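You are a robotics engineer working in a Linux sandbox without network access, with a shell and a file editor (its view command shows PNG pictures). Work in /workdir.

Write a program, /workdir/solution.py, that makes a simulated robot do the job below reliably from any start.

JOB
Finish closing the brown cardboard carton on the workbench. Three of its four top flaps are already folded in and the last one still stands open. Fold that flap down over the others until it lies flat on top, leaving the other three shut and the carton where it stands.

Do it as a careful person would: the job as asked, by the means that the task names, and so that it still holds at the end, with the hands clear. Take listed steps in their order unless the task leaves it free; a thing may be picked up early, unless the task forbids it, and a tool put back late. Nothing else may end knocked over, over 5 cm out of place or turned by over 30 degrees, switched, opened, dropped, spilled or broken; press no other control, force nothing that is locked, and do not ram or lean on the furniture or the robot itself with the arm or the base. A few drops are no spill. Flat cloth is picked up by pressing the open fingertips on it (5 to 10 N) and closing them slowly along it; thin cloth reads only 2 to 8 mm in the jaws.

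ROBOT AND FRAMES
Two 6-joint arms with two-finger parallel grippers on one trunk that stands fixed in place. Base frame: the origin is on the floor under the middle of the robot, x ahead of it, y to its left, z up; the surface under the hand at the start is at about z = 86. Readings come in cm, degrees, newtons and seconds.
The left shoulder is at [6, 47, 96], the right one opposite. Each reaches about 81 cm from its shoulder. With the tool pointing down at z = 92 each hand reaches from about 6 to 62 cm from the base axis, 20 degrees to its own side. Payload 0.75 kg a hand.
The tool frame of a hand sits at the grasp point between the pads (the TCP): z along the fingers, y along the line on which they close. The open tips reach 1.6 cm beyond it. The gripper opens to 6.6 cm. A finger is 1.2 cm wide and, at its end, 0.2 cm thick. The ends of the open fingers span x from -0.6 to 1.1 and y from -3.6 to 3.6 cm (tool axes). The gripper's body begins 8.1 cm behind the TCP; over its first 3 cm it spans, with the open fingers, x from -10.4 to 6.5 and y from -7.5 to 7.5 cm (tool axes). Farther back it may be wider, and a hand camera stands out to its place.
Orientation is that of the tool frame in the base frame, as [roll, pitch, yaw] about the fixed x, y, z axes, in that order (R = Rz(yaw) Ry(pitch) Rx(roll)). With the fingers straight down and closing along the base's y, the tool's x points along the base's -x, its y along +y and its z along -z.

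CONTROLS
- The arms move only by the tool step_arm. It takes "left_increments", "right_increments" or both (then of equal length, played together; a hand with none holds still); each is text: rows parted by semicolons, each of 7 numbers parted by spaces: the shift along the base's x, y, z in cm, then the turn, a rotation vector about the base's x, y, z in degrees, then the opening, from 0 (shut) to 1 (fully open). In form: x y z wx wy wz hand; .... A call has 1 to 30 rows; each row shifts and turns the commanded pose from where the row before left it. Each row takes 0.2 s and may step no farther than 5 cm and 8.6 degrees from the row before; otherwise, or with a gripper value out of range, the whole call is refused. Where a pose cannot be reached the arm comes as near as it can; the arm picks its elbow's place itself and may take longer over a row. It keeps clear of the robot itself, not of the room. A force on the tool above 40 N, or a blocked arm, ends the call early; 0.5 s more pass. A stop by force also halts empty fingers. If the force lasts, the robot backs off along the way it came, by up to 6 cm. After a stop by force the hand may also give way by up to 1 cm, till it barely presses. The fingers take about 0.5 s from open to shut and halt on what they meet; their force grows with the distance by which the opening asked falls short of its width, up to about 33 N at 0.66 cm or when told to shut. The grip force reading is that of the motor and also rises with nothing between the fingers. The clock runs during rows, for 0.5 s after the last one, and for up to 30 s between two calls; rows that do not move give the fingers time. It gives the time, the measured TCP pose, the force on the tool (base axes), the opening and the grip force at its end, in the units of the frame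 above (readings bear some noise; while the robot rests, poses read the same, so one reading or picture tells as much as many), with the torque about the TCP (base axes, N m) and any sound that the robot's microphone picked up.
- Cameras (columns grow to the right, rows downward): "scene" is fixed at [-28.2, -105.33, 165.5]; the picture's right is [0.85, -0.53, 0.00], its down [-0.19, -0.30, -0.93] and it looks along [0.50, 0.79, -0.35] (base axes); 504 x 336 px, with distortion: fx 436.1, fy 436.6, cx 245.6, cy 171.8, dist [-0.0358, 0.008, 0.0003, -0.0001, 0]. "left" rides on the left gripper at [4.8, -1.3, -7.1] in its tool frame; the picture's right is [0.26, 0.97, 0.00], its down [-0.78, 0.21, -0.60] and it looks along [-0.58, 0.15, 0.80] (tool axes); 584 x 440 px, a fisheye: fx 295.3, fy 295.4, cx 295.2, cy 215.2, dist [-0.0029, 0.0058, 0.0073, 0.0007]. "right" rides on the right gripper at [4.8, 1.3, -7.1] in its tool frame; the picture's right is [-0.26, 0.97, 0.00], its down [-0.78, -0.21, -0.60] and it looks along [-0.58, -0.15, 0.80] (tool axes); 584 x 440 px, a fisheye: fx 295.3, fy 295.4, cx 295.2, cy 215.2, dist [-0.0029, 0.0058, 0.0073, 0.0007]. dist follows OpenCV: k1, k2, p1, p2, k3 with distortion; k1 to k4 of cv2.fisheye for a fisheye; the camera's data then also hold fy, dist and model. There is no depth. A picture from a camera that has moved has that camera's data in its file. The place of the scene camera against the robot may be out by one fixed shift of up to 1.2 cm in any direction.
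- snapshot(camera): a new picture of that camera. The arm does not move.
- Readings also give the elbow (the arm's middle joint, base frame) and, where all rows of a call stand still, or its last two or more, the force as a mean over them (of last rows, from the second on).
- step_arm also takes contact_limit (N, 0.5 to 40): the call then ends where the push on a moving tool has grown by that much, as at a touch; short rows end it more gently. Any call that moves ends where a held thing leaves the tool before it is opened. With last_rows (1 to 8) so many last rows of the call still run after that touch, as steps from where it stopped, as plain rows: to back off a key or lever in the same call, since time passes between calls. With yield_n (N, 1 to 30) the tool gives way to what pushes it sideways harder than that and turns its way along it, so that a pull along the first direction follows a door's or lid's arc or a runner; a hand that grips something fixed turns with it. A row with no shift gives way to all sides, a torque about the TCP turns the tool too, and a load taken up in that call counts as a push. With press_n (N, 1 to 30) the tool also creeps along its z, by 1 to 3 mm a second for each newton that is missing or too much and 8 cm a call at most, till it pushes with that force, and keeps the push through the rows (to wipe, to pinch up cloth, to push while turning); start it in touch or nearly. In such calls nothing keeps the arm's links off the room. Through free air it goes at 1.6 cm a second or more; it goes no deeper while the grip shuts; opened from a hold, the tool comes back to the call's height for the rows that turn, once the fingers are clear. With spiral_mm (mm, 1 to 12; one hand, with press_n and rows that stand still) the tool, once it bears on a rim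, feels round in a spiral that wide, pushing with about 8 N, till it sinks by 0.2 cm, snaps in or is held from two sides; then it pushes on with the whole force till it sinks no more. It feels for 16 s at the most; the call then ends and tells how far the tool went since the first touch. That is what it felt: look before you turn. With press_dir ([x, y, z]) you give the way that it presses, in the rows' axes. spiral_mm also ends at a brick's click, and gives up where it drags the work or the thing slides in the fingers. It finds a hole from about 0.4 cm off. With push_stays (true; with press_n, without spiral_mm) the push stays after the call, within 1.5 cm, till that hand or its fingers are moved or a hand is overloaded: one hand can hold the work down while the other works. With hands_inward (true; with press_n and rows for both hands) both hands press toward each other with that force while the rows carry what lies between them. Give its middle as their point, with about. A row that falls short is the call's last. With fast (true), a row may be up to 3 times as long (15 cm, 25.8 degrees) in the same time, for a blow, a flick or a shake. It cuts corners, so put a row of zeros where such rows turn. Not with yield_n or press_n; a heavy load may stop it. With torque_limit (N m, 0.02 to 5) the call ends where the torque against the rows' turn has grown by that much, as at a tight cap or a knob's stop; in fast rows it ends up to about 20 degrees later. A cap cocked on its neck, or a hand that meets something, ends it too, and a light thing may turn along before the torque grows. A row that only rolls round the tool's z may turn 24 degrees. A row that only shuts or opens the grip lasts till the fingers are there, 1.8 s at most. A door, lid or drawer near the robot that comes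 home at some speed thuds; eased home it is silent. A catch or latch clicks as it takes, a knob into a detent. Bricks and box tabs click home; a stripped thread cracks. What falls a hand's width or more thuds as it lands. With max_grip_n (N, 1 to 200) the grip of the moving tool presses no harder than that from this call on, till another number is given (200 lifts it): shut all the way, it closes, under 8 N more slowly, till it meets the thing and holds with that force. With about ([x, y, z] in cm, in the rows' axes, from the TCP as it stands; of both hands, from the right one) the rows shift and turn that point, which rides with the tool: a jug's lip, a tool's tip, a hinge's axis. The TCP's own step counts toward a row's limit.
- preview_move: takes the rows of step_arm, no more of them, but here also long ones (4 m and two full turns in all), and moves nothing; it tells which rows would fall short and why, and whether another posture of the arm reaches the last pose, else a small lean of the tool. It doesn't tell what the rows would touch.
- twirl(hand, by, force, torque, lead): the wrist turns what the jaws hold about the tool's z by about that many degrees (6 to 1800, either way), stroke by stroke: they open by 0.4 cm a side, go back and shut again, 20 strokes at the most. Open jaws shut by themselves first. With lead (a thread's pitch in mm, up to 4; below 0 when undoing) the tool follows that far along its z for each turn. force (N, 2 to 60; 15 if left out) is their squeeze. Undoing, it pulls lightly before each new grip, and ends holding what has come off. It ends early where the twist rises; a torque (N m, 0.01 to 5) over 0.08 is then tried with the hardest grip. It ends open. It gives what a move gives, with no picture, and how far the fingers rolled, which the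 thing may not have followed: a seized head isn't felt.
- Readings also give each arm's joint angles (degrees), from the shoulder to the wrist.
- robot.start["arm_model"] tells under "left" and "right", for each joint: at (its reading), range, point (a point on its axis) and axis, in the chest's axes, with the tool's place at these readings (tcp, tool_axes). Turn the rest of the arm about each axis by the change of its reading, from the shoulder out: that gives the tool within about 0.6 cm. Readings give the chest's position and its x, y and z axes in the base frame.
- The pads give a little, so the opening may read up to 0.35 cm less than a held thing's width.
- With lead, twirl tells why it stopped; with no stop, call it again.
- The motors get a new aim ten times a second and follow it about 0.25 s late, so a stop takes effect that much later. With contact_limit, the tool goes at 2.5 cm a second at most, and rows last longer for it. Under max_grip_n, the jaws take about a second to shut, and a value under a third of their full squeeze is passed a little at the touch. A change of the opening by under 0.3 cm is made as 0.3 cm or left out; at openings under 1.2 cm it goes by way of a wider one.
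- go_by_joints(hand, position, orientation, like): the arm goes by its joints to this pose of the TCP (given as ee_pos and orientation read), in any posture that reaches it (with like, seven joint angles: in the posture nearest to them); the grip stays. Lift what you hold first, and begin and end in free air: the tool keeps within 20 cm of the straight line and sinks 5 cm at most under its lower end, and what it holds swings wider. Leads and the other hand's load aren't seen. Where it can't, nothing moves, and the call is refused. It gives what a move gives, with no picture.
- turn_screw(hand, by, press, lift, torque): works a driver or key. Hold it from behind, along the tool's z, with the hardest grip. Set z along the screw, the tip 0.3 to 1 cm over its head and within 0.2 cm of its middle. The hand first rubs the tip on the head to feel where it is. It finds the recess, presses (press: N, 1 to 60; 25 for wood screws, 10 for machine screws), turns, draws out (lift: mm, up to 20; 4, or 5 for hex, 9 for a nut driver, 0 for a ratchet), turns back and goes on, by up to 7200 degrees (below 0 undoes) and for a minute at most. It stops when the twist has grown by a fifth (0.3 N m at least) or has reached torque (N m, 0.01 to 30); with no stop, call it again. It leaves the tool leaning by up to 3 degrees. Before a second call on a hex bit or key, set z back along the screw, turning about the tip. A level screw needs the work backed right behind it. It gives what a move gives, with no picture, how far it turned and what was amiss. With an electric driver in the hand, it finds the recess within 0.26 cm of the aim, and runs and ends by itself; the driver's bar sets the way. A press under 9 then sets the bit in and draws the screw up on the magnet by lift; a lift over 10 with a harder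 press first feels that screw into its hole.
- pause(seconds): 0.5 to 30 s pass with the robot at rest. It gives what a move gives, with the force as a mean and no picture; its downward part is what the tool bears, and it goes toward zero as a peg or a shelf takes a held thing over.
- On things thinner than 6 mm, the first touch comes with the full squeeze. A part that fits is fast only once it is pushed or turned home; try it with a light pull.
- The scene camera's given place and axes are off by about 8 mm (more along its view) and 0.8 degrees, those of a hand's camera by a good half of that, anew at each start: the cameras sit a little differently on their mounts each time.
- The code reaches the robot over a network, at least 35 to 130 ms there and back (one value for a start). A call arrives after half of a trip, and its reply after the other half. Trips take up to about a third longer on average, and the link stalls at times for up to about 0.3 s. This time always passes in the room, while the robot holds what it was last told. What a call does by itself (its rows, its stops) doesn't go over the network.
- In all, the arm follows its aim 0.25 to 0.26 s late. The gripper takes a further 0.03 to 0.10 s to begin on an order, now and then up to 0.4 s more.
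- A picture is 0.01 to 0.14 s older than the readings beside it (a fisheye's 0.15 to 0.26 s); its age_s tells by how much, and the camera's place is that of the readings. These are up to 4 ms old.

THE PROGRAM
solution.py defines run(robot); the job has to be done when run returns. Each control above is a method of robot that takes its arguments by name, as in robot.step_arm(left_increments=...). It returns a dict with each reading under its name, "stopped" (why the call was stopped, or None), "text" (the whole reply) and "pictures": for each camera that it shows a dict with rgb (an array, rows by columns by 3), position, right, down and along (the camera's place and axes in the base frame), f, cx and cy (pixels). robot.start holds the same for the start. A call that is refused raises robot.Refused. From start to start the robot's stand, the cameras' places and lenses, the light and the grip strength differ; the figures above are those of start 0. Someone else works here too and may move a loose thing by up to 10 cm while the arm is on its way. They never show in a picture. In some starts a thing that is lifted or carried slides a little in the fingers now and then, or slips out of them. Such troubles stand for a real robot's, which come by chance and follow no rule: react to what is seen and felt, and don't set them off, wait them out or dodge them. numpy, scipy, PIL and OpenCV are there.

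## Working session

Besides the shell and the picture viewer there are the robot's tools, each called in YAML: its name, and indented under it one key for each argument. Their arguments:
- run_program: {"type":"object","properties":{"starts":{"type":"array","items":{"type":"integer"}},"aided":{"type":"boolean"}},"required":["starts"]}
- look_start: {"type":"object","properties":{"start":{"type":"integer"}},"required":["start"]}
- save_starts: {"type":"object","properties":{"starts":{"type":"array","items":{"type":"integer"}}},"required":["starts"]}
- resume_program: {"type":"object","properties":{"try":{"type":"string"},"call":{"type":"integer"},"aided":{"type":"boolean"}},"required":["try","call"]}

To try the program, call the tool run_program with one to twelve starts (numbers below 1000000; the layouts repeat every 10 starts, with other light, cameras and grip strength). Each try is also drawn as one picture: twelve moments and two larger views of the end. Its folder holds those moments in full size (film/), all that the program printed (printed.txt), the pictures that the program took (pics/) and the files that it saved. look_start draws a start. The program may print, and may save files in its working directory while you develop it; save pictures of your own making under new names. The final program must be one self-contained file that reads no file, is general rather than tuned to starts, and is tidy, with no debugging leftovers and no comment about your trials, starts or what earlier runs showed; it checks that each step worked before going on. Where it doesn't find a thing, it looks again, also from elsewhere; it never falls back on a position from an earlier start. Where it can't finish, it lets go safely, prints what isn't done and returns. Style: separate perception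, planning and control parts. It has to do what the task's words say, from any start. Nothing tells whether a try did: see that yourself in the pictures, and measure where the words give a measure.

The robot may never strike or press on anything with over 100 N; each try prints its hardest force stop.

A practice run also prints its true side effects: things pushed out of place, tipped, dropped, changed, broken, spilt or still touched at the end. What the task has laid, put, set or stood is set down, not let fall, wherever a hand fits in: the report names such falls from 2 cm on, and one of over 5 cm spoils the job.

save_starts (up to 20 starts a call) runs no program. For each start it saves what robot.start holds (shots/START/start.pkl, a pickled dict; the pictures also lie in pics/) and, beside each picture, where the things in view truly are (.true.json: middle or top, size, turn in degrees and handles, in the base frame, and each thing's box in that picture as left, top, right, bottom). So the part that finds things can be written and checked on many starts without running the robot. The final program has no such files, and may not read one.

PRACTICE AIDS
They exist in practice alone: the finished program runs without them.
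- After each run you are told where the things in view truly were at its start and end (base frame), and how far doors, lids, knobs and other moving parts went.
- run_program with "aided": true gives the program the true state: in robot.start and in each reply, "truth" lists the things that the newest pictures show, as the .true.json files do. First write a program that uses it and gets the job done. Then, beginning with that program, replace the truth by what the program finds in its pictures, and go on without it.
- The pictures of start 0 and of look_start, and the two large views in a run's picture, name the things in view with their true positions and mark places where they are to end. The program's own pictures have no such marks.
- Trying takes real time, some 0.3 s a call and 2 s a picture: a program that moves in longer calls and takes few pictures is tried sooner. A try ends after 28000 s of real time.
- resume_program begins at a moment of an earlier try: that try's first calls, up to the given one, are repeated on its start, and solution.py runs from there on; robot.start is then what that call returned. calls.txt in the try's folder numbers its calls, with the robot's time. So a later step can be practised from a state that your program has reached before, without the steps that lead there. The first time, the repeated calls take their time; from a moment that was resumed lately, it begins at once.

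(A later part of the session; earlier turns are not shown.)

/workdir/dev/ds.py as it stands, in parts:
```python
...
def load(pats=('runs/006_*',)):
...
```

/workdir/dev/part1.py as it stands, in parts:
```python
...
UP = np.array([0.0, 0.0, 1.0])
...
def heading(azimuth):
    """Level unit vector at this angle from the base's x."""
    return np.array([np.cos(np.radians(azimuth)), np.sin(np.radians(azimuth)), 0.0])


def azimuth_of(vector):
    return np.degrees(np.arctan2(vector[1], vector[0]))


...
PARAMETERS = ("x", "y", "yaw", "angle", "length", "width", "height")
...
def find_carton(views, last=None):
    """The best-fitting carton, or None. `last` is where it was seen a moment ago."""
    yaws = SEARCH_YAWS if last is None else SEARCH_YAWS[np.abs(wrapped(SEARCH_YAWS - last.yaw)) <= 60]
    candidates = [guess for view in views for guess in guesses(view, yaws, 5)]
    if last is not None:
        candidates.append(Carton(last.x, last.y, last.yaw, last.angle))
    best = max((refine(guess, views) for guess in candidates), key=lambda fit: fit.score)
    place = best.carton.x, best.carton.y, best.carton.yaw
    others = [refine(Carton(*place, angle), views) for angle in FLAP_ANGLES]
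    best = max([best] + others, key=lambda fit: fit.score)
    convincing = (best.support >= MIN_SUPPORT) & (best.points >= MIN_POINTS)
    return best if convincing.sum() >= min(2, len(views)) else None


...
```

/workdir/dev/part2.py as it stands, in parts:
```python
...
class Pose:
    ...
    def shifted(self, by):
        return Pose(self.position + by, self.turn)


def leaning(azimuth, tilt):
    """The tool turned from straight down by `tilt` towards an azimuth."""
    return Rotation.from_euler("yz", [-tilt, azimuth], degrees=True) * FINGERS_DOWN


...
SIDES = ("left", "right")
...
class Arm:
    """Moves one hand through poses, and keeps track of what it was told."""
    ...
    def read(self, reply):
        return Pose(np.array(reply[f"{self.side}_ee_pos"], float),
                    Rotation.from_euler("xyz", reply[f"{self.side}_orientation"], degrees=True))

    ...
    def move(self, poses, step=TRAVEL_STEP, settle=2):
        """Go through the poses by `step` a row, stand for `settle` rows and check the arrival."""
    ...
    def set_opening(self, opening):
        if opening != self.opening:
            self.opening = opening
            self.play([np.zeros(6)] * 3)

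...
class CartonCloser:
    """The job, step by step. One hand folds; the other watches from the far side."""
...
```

```bash
cd /workdir && cat dev/part2.py && cat dev/trace.py && cat dev/common.py
```

```text
def is_shut(sighting, number):
    """Whether the flap lies flat; view `number` has to face the flap's free edge."""
    return sighting.carton.angle < FLAT_ANGLE and gap_darkness(sighting, number) < GAP_DARKNESS


def has_moved(before, after):
    return (np.hypot(after.x - before.x, after.y - before.y) > MOVED_DISTANCE
            or abs(wrapped(after.yaw - before.yaw)) > MOVED_TURN)


# ------------------------------------------------------------------ planning

FINGERTIP = np.array([1.1, 0.0, 1.6])
FINGERS_DOWN = Rotation.from_euler("y", 180.0, degrees=True)
CAMERA_LEAD = 16.0
LOOKOUT_OFFSETS = ((22.0, 6.0, 34.0), (26.0, 13.0, 33.0), (20.0, 16.0, 30.0))
SEARCH_SPOTS = ((40.0, 0.0), (40.0, -22.0), (40.0, 22.0), (52.0, 0.0))
UPRIGHT_TILT = 70.0
LEAST_START_ANGLE = 100.0
CHECK_ANGLE = 70.0
STANDOFF = 14.0
NEAR = 3.0
HOVER = 3.5
DEEPEST = 4.0
SPARE_REACH = 2.0


@dataclass(frozen=True)
class Pose:
    position: np.ndarray
    turn: Rotation

    def shifted(self, by):
        return Pose(self.position + by, self.turn)


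def leaning(azimuth, tilt):
    """The tool turned from straight down by `tilt` towards an azimuth."""
    return Rotation.from_euler("yz", [-tilt, azimuth], degrees=True) * FINGERS_DOWN


def lookouts(shoulder, target):
    """Raised poses near a shoulder whose camera has the target clear of the fingers."""
    poses = []
    for ahead, inward, up in LOOKOUT_OFFSETS:
        position = shoulder + [ahead, -inward * np.sign(shoulder[1]), up]
        line = target - position
        tilt = np.degrees(np.arctan2(np.hypot(line[0], line[1]), -line[2])) - CAMERA_LEAD
        poses.append(Pose(position, leaning(azimuth_of(line), max(tilt, 20.0))))
    return poses


@dataclass(frozen=True)
class Fold:
    """The fingertips' way: from behind the flap, round the hinge and down on to the top."""
    carton: Carton
    pivot: np.ndarray
    radius: float
    azimuth: float
    end_tilt: float

    @property
    def start_angle(self):
        return max(self.carton.angle, LEAST_START_ANGLE)

    @property
    def hover_angle(self):
        return np.degrees(np.arcsin(HOVER / self.radius))

    def at(self, angle):
        """The pose whose fingertips meet the flap when it is this far open."""
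        tilt = np.interp(angle, [self.hover_angle, LEAST_START_ANGLE], [self.end_tilt, UPRIGHT_TILT])
        turn = leaning(self.azimuth, tilt)
        tip = self.pivot + self.radius * self.carton.flap_axes(angle)[0]
        return Pose(tip - turn.apply(FINGERTIP), turn)

    def arc(self, first, last):
        return [self.at(angle) for angle in np.linspace(first, last, 2 + int((first - last) / 10))]

    def behind(self, distance):
        return self.at(self.start_angle).shifted(distance * self.carton.outward)

    @property
    def overhead(self):
        """Over the standoff, higher than the flap reaches."""
        standoff = self.behind(STANDOFF)
        height = self.carton.top[2] + self.carton.flap_length + 7.0
        return standoff.shifted((height - standoff.position[2]) * UP)

    @property
    def hover(self):
        return self.at(self.hover_angle)

    def whole_way(self):
        """Every pose that the arm has to reach, with some reach to spare."""
        return [self.overhead, self.behind(STANDOFF), *self.arc(self.start_angle, self.hover_angle),
                self.hover.shifted(SPARE_REACH * heading(self.azimuth)),
                self.hover.shifted(-(HOVER + DEEPEST) * UP), self.hover, self.overhead]


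def possible_folds(carton, shoulder):
    """Ways to fold the flap from this shoulder, from the preferred to the least far-reaching."""
    to_shoulder = carton.along * np.sign((shoulder - carton.hinge) @ carton.along)
    inward = carton.yaw + 180.0
    for off_middle, out_on_flap, end_tilt in ((0.1, 0.6, 44.0), (0.2, 0.6, 48.0), (0.28, 0.55, 52.0),
                                              (0.34, 0.48, 56.0), (0.36, 0.42, 62.0)):
        pivot = carton.hinge + off_middle * carton.length * to_shoulder
        skew = np.clip(wrapped(azimuth_of(pivot - shoulder) - inward), -20.0, 20.0)
        yield Fold(carton, pivot, out_on_flap * carton.flap_length, inward + skew, end_tilt)


# ------------------------------------------------------------------- control

SIDES = ("left", "right")
ROWS_PER_CALL = 30
TURN_PER_ROW = 6.0
TRAVEL_STEP = 3.0
APPROACH_STEP = 1.5
FOLD_STEP = 0.45
FEEL_STEP = 0.15
FEEL_STRIDE = 0.45
TRACKING_LIMIT = 4.0
TOP_TOLERANCE = 2.3
CLEAR_Z = BENCH_Z + 38.0
ATTEMPTS = 5


class Setback(Exception):
    """A step did not work out."""


class Arm:
    """Moves one hand through poses, and keeps track of what it was told."""

    def __init__(self, robot, side):
        self.robot, self.side = robot, side
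        start = robot.start
        joint = np.array(start["arm_model"][side]["point"][1])
        self.shoulder = np.array(start["chest position"]) + joint @ np.array(start["chest axes"])
        self.pose = self.aim = self.read(start)
        self.opening = 1.0

    def read(self, reply):
        return Pose(np.array(reply[f"{self.side}_ee_pos"], float),
                    Rotation.from_euler("xyz", reply[f"{self.side}_orientation"], degrees=True))

    def increments(self, poses):
        return [np.concatenate([after.position - before.position,
                                (after.turn * before.turn.inv()).as_rotvec(degrees=True)])
                for before, after in zip([self.aim, *poses], poses)]

    def as_arguments(self, rows):
        text = "; ".join(" ".join(f"{value:.4f}" for value in (*row, self.opening)) for row in rows)
        return {f"{self.side}_increments": text}

    def can_reach(self, poses):
        reply = self.robot.preview_move(**self.as_arguments(self.increments(poses)))
        return "fall short" not in reply["text"]

    def play(self, rows):
        for first in range(0, len(rows), ROWS_PER_CALL):
            reply = self.robot.step_arm(**self.as_arguments(rows[first:first + ROWS_PER_CALL]))
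            self.pose = self.read(reply)
            if reply["stopped"] or "out of reach" in reply["text"]:
                self.aim = self.pose
                raise Setback(f"the {self.side} arm stopped: {reply['stopped'] or 'out of reach'}")

    def move(self, poses, step=TRAVEL_STEP, settle=2):
        """Go through the poses by `step` a row, stand for `settle` rows and check the arrival."""
        rows = []
        for leg in self.increments(poses):
            count = int(np.ceil(max(np.linalg.norm(leg[:3]) / step,
                                    np.linalg.norm(leg[3:]) / TURN_PER_ROW, 1.0)))
            rows += [leg / count] * count
        self.play(rows + [np.zeros(6)] * settle)
        self.aim = poses[-1]
        if np.linalg.norm(self.pose.position - self.aim.position) > TRACKING_LIMIT:
            raise Setback(f"the {self.side} hand did not get where it was sent")

    def set_opening(self, opening):
        if opening != self.opening:
            self.opening = opening
            self.play([np.zeros(6)] * 3)

    def withdraw(self):
        """Let up, then draw the hand back along its fingers and up to a clear height."""
        if self.aim.position[2] < CLEAR_Z:
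            eased = self.aim.shifted((max(self.pose.position[2] - self.aim.position[2], 0) + 2.5) * UP)
            back = -eased.turn.apply(UP)
            rise = max(CLEAR_Z - eased.position[2], 0.0)
            self.move([eased, eased.shifted(rise * (UP + back * [1, 1, 0]))], APPROACH_STEP, 0)

    def watch(self, target, choice=0):
        """Go to a lookout and point the hand's camera at the target."""
        self.withdraw()
        poses = lookouts(self.shoulder, target)
        choice %= len(poses)
        for pose in poses[choice:] + poses[:choice]:
            if self.can_reach([pose]):
                self.move([pose])
                break
        self.set_opening(1.0)


class CartonCloser:
    """The job, step by step. One hand folds; the other watches from the far side."""

    def __init__(self, robot):
        self.robot = robot
        self.arms = [Arm(robot, side) for side in SIDES]
        self.carton = None

    def views(self, cameras):
        return [View(self.robot.snapshot(camera=camera)["pictures"][camera]) for camera in cameras]

    def roles(self):
        """The arm behind the flap, which folds, and the other one."""
        return sorted(self.arms, key=lambda arm: -arm.shoulder @ self.carton.outward)

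    def survey(self):
        """Find the carton with both hands raised, looking from elsewhere if need be."""
        expected = self.carton
        if expected is None:
            glimpse = find_carton(self.views(["scene"]))
            expected = glimpse and glimpse.carton
        targets = [Carton(x, y, 0.0, 0.0).top for x, y in SEARCH_SPOTS]
        if expected is not None:
            targets = [(expected.top + expected.hinge) / 2] * 2 + targets
        for choice, target in enumerate(targets):
            for arm in self.arms:
                arm.watch(target, choice)
            sighting = find_carton(self.views([*SIDES, "scene"]), self.carton)
            if sighting is not None:
                self.carton = sighting.carton
                return sighting
        raise Setback("the carton was not found")

    def confirm(self, fold, cameras):
        """Look again and make sure that the carton still stands where the plan has it."""
        sighting = find_carton(self.views(cameras), self.carton)
        if sighting is None:
            raise Setback("the carton went out of sight")
        self.carton = sighting.carton
        if has_moved(fold.carton, self.carton):
            raise Setback("the carton has moved")

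    def plan(self, arm):
        for fold in possible_folds(self.carton, arm.shoulder):
            if arm.can_reach(fold.whole_way()):
                return fold
        raise Setback("the flap is out of reach")

    def feel_home(self, arm, fold):
        """Lower the fingertips by small strides until the carton's top holds them up."""
        top = fold.hover.position[2] - HOVER
        heights = [arm.pose.position[2]]
        while arm.aim.position[2] - FEEL_STRIDE > top - DEEPEST:
            arm.move([arm.aim.shifted(-FEEL_STRIDE * UP)], FEEL_STEP, 0)
            heights.append(arm.pose.position[2])
            held_up = len(heights) > 2 and heights[-3] - heights[-1] < 0.4 * FEEL_STRIDE
            if held_up and heights[-1] < top + TOP_TOLERANCE:
                return
        raise Setback("the fingertips did not feel the carton's top")

    def fold(self):
        arm, watcher = self.roles()
        fold = self.plan(arm)
        arm.set_opening(0.0)
        arm.move([fold.overhead, fold.behind(STANDOFF)])
        self.confirm(fold, [*SIDES, "scene"])
        arm.move([fold.behind(NEAR)], APPROACH_STEP, 0)
        arm.move(fold.arc(fold.start_angle, CHECK_ANGLE), FOLD_STEP)
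        self.confirm(fold, [watcher.side, "scene"])
        if self.carton.angle > CHECK_ANGLE + 22.0:
            raise Setback("the flap did not follow the fingertips")
        arm.move(fold.arc(CHECK_ANGLE, fold.hover_angle), FOLD_STEP, 0)
        self.feel_home(arm, fold)
        arm.move([fold.hover], FOLD_STEP, 0)
        arm.move([fold.overhead], settle=0)

    def seen_shut(self):
        sighting = self.survey()
        return is_shut(sighting, SIDES.index(self.roles()[1].side))

    def let_go(self):
        for arm in self.arms:
            try:
                arm.withdraw()
            except (Setback, self.robot.Refused) as trouble:
                print(f"Could not draw the {arm.side} hand fully clear: {trouble}")


def run(robot):
    closer = CartonCloser(robot)
    for attempt in range(ATTEMPTS + 1):
        try:
            if closer.seen_shut():
                print("Done: the last flap lies flat on the carton and the hands are clear.")
                return
            if attempt < ATTEMPTS:
                closer.fold()
        except (Setback, robot.Refused) as trouble:
            print(f"Backing off: {trouble}")
            closer.let_go()
    print("Not done: the last flap was not seen lying flat on the carton.")


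np.set_printoptions(precision=2, suppress=True, linewidth=200)
_find = find_carton
def find_carton(views, last=None):
    s = _find(views, last)
    print('  see', s and (np.array([getattr(s.carton, p) for p in PARAMETERS]).round(1), s.support, s.points, np.array([gap_darkness(s, i) for i in range(len(views))])))
    return s
_play = Arm.play
def play(self, rows):
    step = self.robot.step_arm
    class R:
        def step_arm(_, **k):
            r = step(**k)
            if 'heard' in r: print('  heard', r['heard'], r['t'])
            self.last = r
            return r
    robot, self.robot = self.robot, R()
    try: _play(self, rows)
    finally: self.robot = robot
Arm.play = play
_move = Arm.move
def move(self, poses, step=TRAVEL_STEP, settle=2):
    _move(self, poses, step, settle)
    r = self.last
    print('  ', r['t'], self.side, self.aim.position, self.pose.position - self.aim.position, r[self.side + '_ft_force'], 'elbow', r[self.side + '_joint angles'][3], [t['now'] for t in r.get('truth', []) if t['name'] == 'front carton flap'])
Arm.move = move
import numpy as np, pickle
from scipy.spatial.transform import Rotation as Rot
np.set_printoptions(precision=2,suppress=True)
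def tool(az,tilt):
    return Rot.from_euler('z',az,degrees=True)*Rot.from_euler('y',-tilt,degrees=True)*Rot.from_matrix(np.diag([-1.,1,-1]))
class Arm:
    def __init__(s,robot,hand):
        s.robot=robot;s.hand=hand;r=robot.start
        s.p=np.array(r[hand+'_ee_pos']);s.R=Rot.from_euler('xyz',r[hand+'_orientation'],degrees=True)
    def go(s,poses,grip=0,step=3,**kw):
        rows=[]
        for p,R in poses:
            p=np.array(p,float)
            d=p-s.p;w=np.degrees((R*s.R.inv()).as_rotvec())
            n=int(max(1,np.ceil(np.linalg.norm(d)/step),np.ceil(np.linalg.norm(w)/6)))
            rows+=[' '.join(f'{v:.3f}' for v in [*d/n,*w/n,grip])]*n
            s.p=p;s.R=R
        for i in range(0,len(rows),30):
            r=s.robot.step_arm(**{s.hand+'_increments':';'.join(rows[i:i+30])},**kw)
        h=s.hand
        Rm=Rot.from_euler('xyz',r[h+'_orientation'],degrees=True)
        if r["stopped"] or "reach" in r["text"] or "heard" in r["text"]: print(r["t"],r["stopped"],[l for l in r["text"].split("\n") if "reach" in l or "heard" in l])
        return r
def flaps(r):
    return {t['name'][:5]:t.get('now',(t['centre'],t.get('yaw'))) for t in r.get('truth',[]) if t['name'] in('front carton flap','open carton')}
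DATA=[]
TR={}
def look(robot,tag,cams=('scene','right','left')):
    pics={}
    for c in cams:
        r=robot.snapshot(camera=c);pics[c]=r['pictures'][c]
        TR.update({t['name']:t for t in r['truth'] if 'carton' in t['name']})
    DATA.append(dict(tag=tag,pictures=pics,truth=dict(TR),read={k:v for k,v in r.items() if k not in('pictures','truth','text')}))
    pickle.dump(DATA,open('data.pkl','wb'))
    print(tag,flaps(r))
def hinge():
    f=TR['front carton flap'];a=np.array(f['axis'])
    return np.array(f['pivot']),-a,np.cross(-a,[0,0,1.]),f['now']
```

```bash
cd /workdir && for s in 0 2 4; do echo == $s; cat runs/007_start$s/printed.txt | cut -c1-200; done; ls runs/007_start0 runs/007_start0/film; cat runs/007_start0/calls.txt | cut -c1-150
```

```text
== 0
  see None
   3.3 left [ 30.12  47.03 124.  ] [-0.07 -0.03 -0.08] [-9.6, 0.1, -16.6] elbow 66.7 [100.0]
   7.1 left [ 27.99  40.99 129.99] [0.11 0.13 0.22] [5.3, -1.7, 9.1] elbow 71.0 [100.0]
   8.9 right [ 30.07 -46.97 124.  ] [-0.12 -0.   -0.04] [-9.6, -0.2, -16.3] elbow 66.8 [100.0]
   12.7 right [ 27.99 -41.01 129.99] [ 0.11 -0.02  0.21] [2.3, 1.9, 4.5] elbow 70.8 [100.0]
  see (array([ 39.2, -14.9,  89.8,  96.1,  33.6,  29.7,  17.7]), array([0.67, 0.62, 0.48]), array([ 85, 109, 175]), array([0.02, 2.16, 1.94], dtype=float32))
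   21.7 left [ 35.54  16.56 114.04] [-0.02  0.15  0.11] [2.3, 1.2, 7.1] elbow 117.8 [100.0]
  see (array([ 39. , -14.5,  89.9,  97.4,  33.6,  29.8,  17.9]), array([0.56, 0.65, 0.48]), array([ 52, 109, 175]), array([ inf, 2.19, 2.  ]))
   27.5 left [ 35.5    5.56 114.04] [-0.27  0.18 -0.53] [-7.5, 10.8, -5.0] elbow 105.9 [100.0]
   32.2 left [ 35.57  -2.31 113.81] [ 0.06  0.08 -0.6 ] [-10.8, 14.1, -7.1] elbow 83.1 [65.8]
  see (array([ 38.8, -14.7,  90.2,  64.7,  33.7,  29.7,  18. ]), array([0.64, 0.46]), array([109, 175]), array([2.02, 1.9 ], dtype=float32))
   39.5 left [ 35.73  -7.94 109.1 ] [ 0.16  0.24 -0.67] [-11.6, 21.5, -10.5] elbow 57.5 [14.2]
   40.9 left [ 35.73  -7.94 108.65] [ 0.2   0.12 -0.36] [4.6, -5.6, 8.0] elbow 57.6 [13.0]
   42.3 left [ 35.73  -7.94 108.2 ] [ 0.19  0.06 -0.5 ] [5.2, -7.9, 7.7] elbow 58.7 [8.9]
   43.6 left [ 35.73  -7.94 107.75] [ 0.16  0.05 -0.61] [4.5, -7.0, 6.7] elbow 59.7 [4.7]
   45.0 left [ 35.73  -7.94 107.3 ] [ 0.17 -0.   -0.48] [4.9, -8.1, 7.5] elbow 60.3 [2.5]
  heard thud 46.4
   46.4 left [ 35.73  -7.94 106.85] [ 0.19 -0.06 -0.38] [8.3, -12.6, 11.7] elbow 61.1 [-0.0]
   47.8 left [ 35.73  -7.94 106.4 ] [ 0.2  -0.11  0.06] [9.2, -14.4, 15.0] elbow 61.6 [-0.0]
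   49.2 left [ 35.73  -7.94 105.95] [ 0.19 -0.09  0.51] [8.7, -13.7, 16.5] elbow 62.5 [-0.0]
   51.3 left [ 35.73  -7.94 109.1 ] [ 0.06  0.18 -0.76] [-11.7, 21.5, -10.5] elbow 57.5 [-0.0]
   53.9 left [ 35.54  16.56 125.53] [ 0.68 -0.52 -0.72] [9.9, -8.4, 8.5] elbow 94.8 [-0.0]
   56.7 left [ 27.99  40.99 129.99] [-0.02 -0.02  0.1 ] [-7.3, -6.1, -15.8] elbow 72.8 [-0.0]
   59.7 right [ 27.99 -41.01 129.99] [-0.04 -0.01  0.07] [-7.3, 1.2, -13.8] elbow 68.1 [-0.0]
  see (array([ 38.8, -14.9,  90.4,   0.4,  33.7,  29.8,  18.1]), array([0.67, 0.66, 0.42]), array([110,  88, 150]), array([0.01, 0.02, 1.31], dtype=float32))
Done: the last flap lies flat on the carton and the hands are clear.
== 2
  see (array([ 37.8, -19.9,  89.7, 107.4,  34.2,  30.1,  18.2]), array([0.65]), array([106]), array([2.55], dtype=float32))
   3.3 left [ 30.09  47.02 124.  ] [-0.03  0.05 -0.14] [-10.3, -0.8, -17.5] elbow 66.8 [100.0]
   7.5 left [ 27.99  41.   129.99] [-0.03  0.03  0.2 ] [0.4, -1.4, 5.4] elbow 73.6 [100.0]
   9.3 right [ 30.08 -47.02 124.  ] [-0.15  0.02 -0.07] [-11.0, -0.3, -17.4] elbow 67.0 [100.0]
   13.0 right [ 27.99 -41.   129.99] [ 0.48 -0.28 -0.3 ] [-3.0, 3.6, -15.7] elbow 65.1 [100.0]
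  see (array([ 38.6, -20.5,  89.2,  98.9,  34. ,  30.1,  18. ]), array([0.7 , 0.66, 0.7 ]), array([ 85, 110, 106]), array([0.02, 2.09, 2.43], dtype=float32))
   22.5 left [ 31.86  11.3  114.46] [0.09 0.01 0.08] [3.3, 0.3, 7.5] elbow 116.7 [100.0]
  see (array([ 38.7, -20.5,  89.2, 102.1,  34. ,  30. ,  18. ]), array([0.58, 0.66, 0.72]), array([ 57, 110, 106]), array([0.02, 2.09, 2.44], dtype=float32))
   28.2 left [ 31.71   0.3  114.46] [-0.23  0.31 -0.79] [-6.4, 12.9, -3.8] elbow 102.1 [100.0]
   32.9 left [ 31.68  -7.6  114.2 ] [ 0.07  0.04 -0.79] [-8.1, 17.9, -8.9] elbow 77.4 [63.0]
  see (array([ 38.6, -20.6,  89.5,  61.8,  34.1,  30.1,  18.1]), array([0.62, 0.65]), array([110, 106]), array([2.07, 2.25], dtype=float32))
   40.2 left [ 31.75 -13.24 109.37] [-0.    0.21 -0.78] [-10.2, 26.3, -11.0] elbow 51.5 [16.0]
   41.5 left [ 31.75 -13.24 108.92] [-0.06  0.02 -0.61] [4.5, -8.1, 8.5] elbow 51.7 [14.1]
   42.9 left [ 31.75 -13.24 108.47] [-0.07 -0.07 -0.49] [5.0, -8.1, 8.9] elbow 52.4 [12.0]
   44.3 left [ 31.75 -13.24 108.02] [-0.07 -0.09 -0.68] [4.4, -9.4, 7.6] elbow 53.5 [8.1]
   45.6 left [ 31.75 -13.24 107.57] [-0.08 -0.06 -0.89] [5.8, -12.1, 9.2] elbow 54.6 [3.9]
   47.0 left [ 31.75 -13.24 107.12] [-0.09 -0.09 -1.06] [6.2, -13.9, 8.6] elbow 55.8 [-0.0]
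   48.3 left [ 31.75 -13.24 106.67] [-0.02 -0.2  -0.62] [4.7, -10.0, 8.5] elbow 56.1 [-0.0]
   49.7 left [ 31.75 -13.24 106.22] [-0.   -0.24 -0.18] [9.9, -22.2, 15.9] elbow 57.2 [-0.0]
   51.8 left [ 31.75 -13.24 109.37] [-0.2   0.03 -1.14] [-11.8, 25.9, -10.5] elbow 51.5 [-0.0]
   54.4 left [ 31.86  11.3  126.04] [ 0.57 -0.86 -1.08] [9.6, -10.9, 7.9] elbow 93.9 [-0.0]
   57.6 left [ 27.99  41.   129.99] [-0.13 -0.15 -0.2 ] [-3.0, -5.5, -9.5] elbow 75.8 [-0.0]
   61.2 right [ 27.99 -41.   129.99] [ 0.43 -0.17 -0.08] [6.0, -3.3, 11.2] elbow 64.5 [-0.0]
  see (array([ 38.6, -20.5,  89.6,   0.2,  34.3,  30. ,  18.2]), array([0.61, 0.65, 0.65]), array([110,  84,  81]), array([0.01, 0.02, 0.01], dtype=float32))
Done: the last flap lies flat on the carton and the hands are clear.
== 4
  see (array([ 45. , -15.5,  88.6, 103.9,  34. ,  29.9,  17.9]), array([0.74]), array([102]), array([inf]))
   3.3 left [ 30.07  47.08 124.  ] [-0.1   0.01 -0.06] [-9.8, -0.9, -16.6] elbow 66.8 [100.0]
   7.2 left [ 28.    40.99 129.99] [ 0.46  0.29 -0.02] [8.1, -0.3, 10.7] elbow 75.8 [100.0]
   9.0 right [ 30.08 -46.98 124.  ] [-0.13  0.01 -0.04] [-10.3, -1.0, -14.7] elbow 66.9 [100.0]
   12.7 right [ 28.   -41.01 129.99] [ 0.48 -0.18 -0.07] [7.3, -0.7, 10.1] elbow 71.2 [100.0]
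  see (array([ 45. , -15.2,  88.5, 100.1,  34. ,  30.1,  17.8]), array([0.56, 0.66, 0.74]), array([ 93, 117, 102]), array([0.02, 2.24,  inf]))
   22.1 left [ 42.07  16.51 114.22] [-0.11  0.09  0.15] [2.2, 1.8, 6.4] elbow 105.8 [100.0]
  see (array([ 45.1, -15.3,  88.1,  98.7,  33.8,  30.1,  17.8]), array([0.62, 0.66, 0.72]), array([ 55, 117, 102]), array([0.02, 2.21,  inf]))
   27.9 left [ 41.78   5.51 114.22] [-0.25  0.26 -0.43] [-11.2, 11.0, -4.6] elbow 94.9 [100.0]
   32.7 left [ 41.67  -2.43 113.98] [ 0.08  0.28 -0.57] [-10.7, 13.4, -5.2] elbow 71.2 [65.8]
  see (array([ 44.9, -15.2,  88.8,  65.4,  34. ,  30.1,  17.8]), array([0.62, 0.68]), array([118, 102]), array([2.19,  inf]))
   40.0 left [ 41.69  -8.14 109.17] [ 0.06  0.22 -0.55] [-13.4, 19.4, -7.2] elbow 38.9 [15.2]
   41.4 left [ 41.69  -8.14 108.72] [ 0.09  0.14 -0.24] [3.2, -3.0, 8.3] elbow 39.2 [13.9]
   42.8 left [ 41.69  -8.14 108.27] [ 0.18  0.08 -1.15] [10.9, -13.0, 8.2] elbow 41.3 [4.7]
  heard thud 44.2
   44.2 left [ 41.69  -8.14 107.82] [ 0.22 -0.03 -1.36] [16.8, -20.8, 13.3] elbow 42.6 [-0.0]
   45.5 left [ 41.69  -8.14 107.37] [ 0.23 -0.04 -0.92] [15.5, -20.3, 13.3] elbow 43.5 [-0.0]
   46.9 left [ 41.69  -8.14 106.92] [ 0.22 -0.02 -0.48] [16.4, -19.9, 15.9] elbow 44.9 [-0.0]
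   48.7 left [ 41.69  -8.14 109.17] [-0.02  0.17 -0.56] [-18.3, 25.5, -12.6] elbow 39.0 [-0.0]
   51.4 left [ 42.07  16.51 125.79] [ 0.96 -0.51 -1.27] [15.6, -7.6, 9.2] elbow 82.5 [-0.0]
   54.5 left [ 28.    40.99 129.99] [ 0.59  0.36 -0.23] [1.8, -2.3, -9.9] elbow 75.9 [-0.0]
   57.3 right [ 28.   -41.01 129.99] [ 0.23 -0.13  0.03] [6.9, -0.1, 10.8] elbow 71.4 [-0.0]
  see (array([ 45. , -15.4,  90.2,   0. ,  34.3,  29.8,  18.1]), array([0.66, 0.62, 0.68]), array([110,  97,  75]), array([0.01, 0.01,  inf]))
Done: the last flap lies flat on the carton and the hands are clear.
runs/007_start0:
calls.txt
film
film.png
pics
printed.txt
solution.py

runs/007_start0/film:
00_0s.png
01_0s.png
02_13s.png
03_13s.png
04_18s.png
05_22s.png
06_32s.png
07_40s.png
08_45s.png
09_51s.png
10_60s.png
11_60s.png
1 0.1 s snapshot
2 3.3 s step_arm
3 3.4 s preview_move
4 7.1 s step_arm
5 8.9 s step_arm
6 8.9 s preview_move
7 12.7 s step_arm
8 12.8 s snapshot
9 12.9 s snapshot
10 12.9 s snapshot
11 16.5 s preview_move
12 18.1 s step_arm
13 21.7 s step_arm
14 21.7 s snapshot
15 21.8 s snapshot
16 21.9 s snapshot
17 27.5 s step_arm
18 32.2 s step_arm
19 32.3 s snapshot
20 32.4 s snapshot
21 39.5 s step_arm
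22 40.9 s step_arm
23 42.3 s step_arm
24 43.6 s step_arm
25 45.0 s step_arm
26 46.4 s step_arm
27 47.8 s step_arm
28 49.2 s step_arm
29 51.3 s step_arm
30 53.9 s step_arm
31 54.0 s preview_move
32 56.7 s step_arm
33 58.3 s step_arm
34 58.4 s preview_move
35 59.7 s step_arm
36 59.8 s snapshot
37 59.9 s snapshot
38 60.0 s snapshot
```

```bash
cd /workdir && python - <<'E'
import re
p=open('dev/part1.py').read()
p=p.replace("return best if convincing.sum() >= min(2, len(views)) else None","return best if 2 * convincing.sum() >= len(views) else None")
open('dev/part1.py','w').write(p)
E
cat > dev/shove.py <<'E'


# dev only: one of the robot's own hands shifts the carton, to exercise the recovery paths
_run = run
def carton_truth(robot):
    t = {t['name']: t for t in robot.snapshot(camera='scene')['truth']}
    c = t['open carton']
    return np.array(c['centre']), c.get('yaw'), t.get('front carton flap', {}).get('now')

def shove(robot, arms, mode, dist, off):
    c, yaw, _ = carton_truth(robot)
    arm = arms[0] if mode == 'B' else arms[1]
    home, opening = arm.aim, arm.opening
    c = np.array([c[0], c[1], 96.0])
    if mode == 'A': p, d, turn = c + [off, -15 - 2, 0], heading(90), leaning(60, 35)
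    if mode == 'B': p, d, turn = c + [off, 15 + 2, -1], heading(-90), leaning(-65, 68)
    if mode == 'C': p, d, turn = c + [-17 - 2, -abs(off), 2], heading(0), leaning(30, 15)
    if mode == 'D': p, d, turn = c + [17 + 1, -abs(off), 3], heading(180), leaning(20, 0)
    a = Pose(p - 3 * d, turn)
    up = Pose(np.array([*a.position[:2], 116.0]), turn)
    if mode == 'B': up = up.shifted(-10 * d)
    try:
        arm.set_opening(0.0)
        arm.move([up, a] if mode != 'B' else [up, a.shifted(-10 * d), a])
        arm.move([a.shifted((3 + dist) * d)], 0.8)
        arm.move([a.shifted(max(dist - 2, 0) * d), up.shifted(max(dist - 2, 0) * d)])
    except Setback as e:
        print('shove trouble', e)
        arm.move([arm.aim.shifted(-2 * d), arm.aim.shifted(-2 * d + 18 * UP)])
    arm.move([home]); arm.set_opening(opening)
    print('SHOVED', mode, round(dist, 1), round(off, 1), carton_truth(robot))

def run(robot):
    rng = np.random.default_rng(int(robot.start['pictures']['scene']['rgb'].astype(np.int64).sum()))
    when = WHEN[rng.integers(len(WHEN))]
    modes = 'ABBCD' if when == 'before' else 'ACD'
    mode, dist, off = modes[rng.integers(len(modes))], rng.uniform(6, 10), rng.uniform(-6, 6)
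    print('when', when)
    state = dict(done=False, n=0)
    if when == 'before':
        shove(robot, [Arm(robot, s) for s in SIDES], mode, dist, off)
    confirm = CartonCloser.confirm
    def hooked(self, fold, cameras):
        state['n'] += 1
        if (when, state['n']) in (('standoff', 1), ('mid', 2)): shove(robot, self.arms, mode, dist, off)
        confirm(self, fold, cameras)
        if (when, state['n']) in (('approach', 1), ('late', 2)): shove(robot, self.arms, mode, dist, off)
    CartonCloser.confirm = hooked
    _run(robot)
    print('END', carton_truth(robot))
E
cat > dev/brief.py <<'E'


np.set_printoptions(precision=2, suppress=True, linewidth=200)
_find = find_carton
def find_carton(views, last=None):
    s = _find(views, last)
    print('  see', s and (np.array([getattr(s.carton, p) for p in PARAMETERS[:4]]).round(1), s.support), sep='')
    return s
_play = Arm.play
def play(self, rows):
    step = self.robot.step_arm
    class R:
        def step_arm(_, **k):
            r = step(**k)
            if 'heard' in r: print('  heard', r['heard'], r['t'])
            return r
    robot, self.robot = self.robot, R()
    try: _play(self, rows)
    finally: self.robot = robot
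Arm.play = play
E
(cat dev/part1.py dev/part2.py dev/brief.py; echo "WHEN=['before']"; echo "FEEL_STEP=0.05"; cat dev/shove.py) > solution.py; python -c "import solution"; python - <<'E'
import pickle
d=pickle.load(open('/workdir/runs/006_start0/data.pkl','rb'))
print(d[0]['truth'])
E
```

```text
{'front carton flap': {'name': 'front carton flap', 'centre': [39.0, 1.6, 111.6], 'handles': [[39.0, 2.8, 118.1]], 'moves': 'turns', 'axis': [-1.0, 0.0, 0.0], 'pivot': [39.0, 0.2, 104.1], 'now': 100.0, 'shut_open': [0.0, 255.0]}, 'back carton flap': {'name': 'back carton flap', 'centre': [39.0, -22.6, 104.2], 'handles': [[39.0, -16.0, 104.2]], 'moves': 'turns', 'axis': [1.0, 0.0, 0.0], 'pivot': [39.0, -30.2, 104.1], 'now': -0.0, 'shut_open': [0.0, 255.0]}, 'right carton flap': {'name': 'right carton flap', 'centre': [29.4, -15.0, 104.2], 'handles': [[36.0, -15.0, 104.2]], 'moves': 'turns', 'axis': [0.0, -1.0, 0.0], 'pivot': [21.8, -15.0, 104.1], 'now': -0.0, 'shut_open': [0.0, 255.0]}, 'left carton flap': {'name': 'left carton flap', 'centre': [48.6, -15.0, 104.2], 'handles': [[42.0, -15.0, 104.2]], 'moves': 'turns', 'axis': [0.0, 1.0, 0.0], 'pivot': [56.2, -15.0, 104.1], 'now': -0.0, 'shut_open': [0.0, 255.0]}}
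```

```bash
cd /workdir && cat shots/0/pics/*scene.true.json | head -c 1500; echo; python - <<'E'
import pickle
d=pickle.load(open('/workdir/runs/006_start1/data.pkl','rb'))
for e in d: print(e['tag'], list(e['truth']))
E
```

```text
{"time_s": 0.0, "things": [{"name": "front carton flap", "centre": [39.0, 1.6, 111.6], "handles": [[39.0, 2.8, 118.1]], "moves": "turns", "axis": [-1.0, 0.0, 0.0], "pivot": [39.0, 0.2, 104.1], "now": 100.0, "shut_open": [0.0, 255.0], "box": [190, 153, 281, 221]}, {"name": "back carton flap", "centre": [39.0, -22.6, 104.2], "handles": [[39.0, -16.0, 104.2]], "moves": "turns", "axis": [1.0, 0.0, 0.0], "pivot": [39.0, -30.2, 104.1], "now": -0.0, "shut_open": [0.0, 255.0], "box": [251, 224, 328, 267]}, {"name": "purple idler wheel bearing", "centre": [30.0, 38.0, 88.6], "moves": "slides", "axis": [0.0, 0.0, -1.0], "now": 0.0, "shut_open": [0.0, 0.7], "box": [169, 212, 175, 216]}, {"name": "pliers", "centre": [28.3, 52.7, 86.8], "size": [17.3, 4.0, 1.6], "yaw": -70.0, "tilt": 1, "foot_top_z": [85.8, 87.7], "handles": [[27.6, 56.7, 86.7]], "box": [138, 200, 172, 211]}, {"name": "idler wheel", "centre": [30.0, 38.0, 87.1], "size": [4.8, 4.8, 2.2], "yaw": -180.0, "tilt": 0, "foot_top_z": [86.0, 88.2], "box": [167, 212, 179, 222]}, {"name": "printed spacer", "centre": [30.0, -57.0, 86.9], "size": [4.8, 4.7, 1.8], "yaw": -180.0, "tilt": 0, "foot_top_z": [86.0, 87.8]}, {"name": "yellow idler wheel bearing", "centre": [30.0, 30.0, 88.6], "moves": "slides", "axis": [0.0, 0.0, -1.0], "now": 0.0, "shut_open": [0.0, 0.7], "box": [178, 220, 184, 224]}, {"name": "grey idler wheel bearing", "centre": [38.0, 30.0, 88.6], "moves": "slides", "axis": [0.0, 0.0, -1.0], "now": 0.0, "shut_open": [0.0,
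view ['front carton flap', 'back carton flap', 'right carton flap', 'left carton flap']
pre ['front carton flap', 'back carton flap', 'right carton flap', 'left carton flap', 'open carton']
mid ['front carton flap', 'back carton flap', 'right carton flap', 'left carton flap', 'open carton']
ajar ['front carton flap', 'back carton flap', 'right carton flap', 'left carton flap', 'open carton']
end ['front carton flap', 'back carton flap', 'right carton flap', 'left carton flap', 'open carton']
```

```bash
cd /workdir && python - <<'E'
p=open('dev/shove.py').read()
old=p[p.index("def carton_truth"):p.index("def shove")]
new='''def carton_truth(robot):
    for cam in ('scene', 'right', 'left'):
        t = {t['name']: t for t in robot.snapshot(camera=cam)['truth']}
        if 'front carton flap' in t: break
    f = t['front carton flap']
    out = np.cross(f['axis'], UP)
    return (np.array(f['pivot']) - 15.2 * out)[:2], round(azimuth_of(out), 1), f['now']

'''
open('dev/shove.py','w').write(p.replace(old,new))
E
(cat dev/part1.py dev/part2.py dev/brief.py; echo "WHEN=['before']"; echo "FEEL_STEP=0.05"; cat dev/shove.py) > solution.py; python -c "import solution"
```

```text
(no output)
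```

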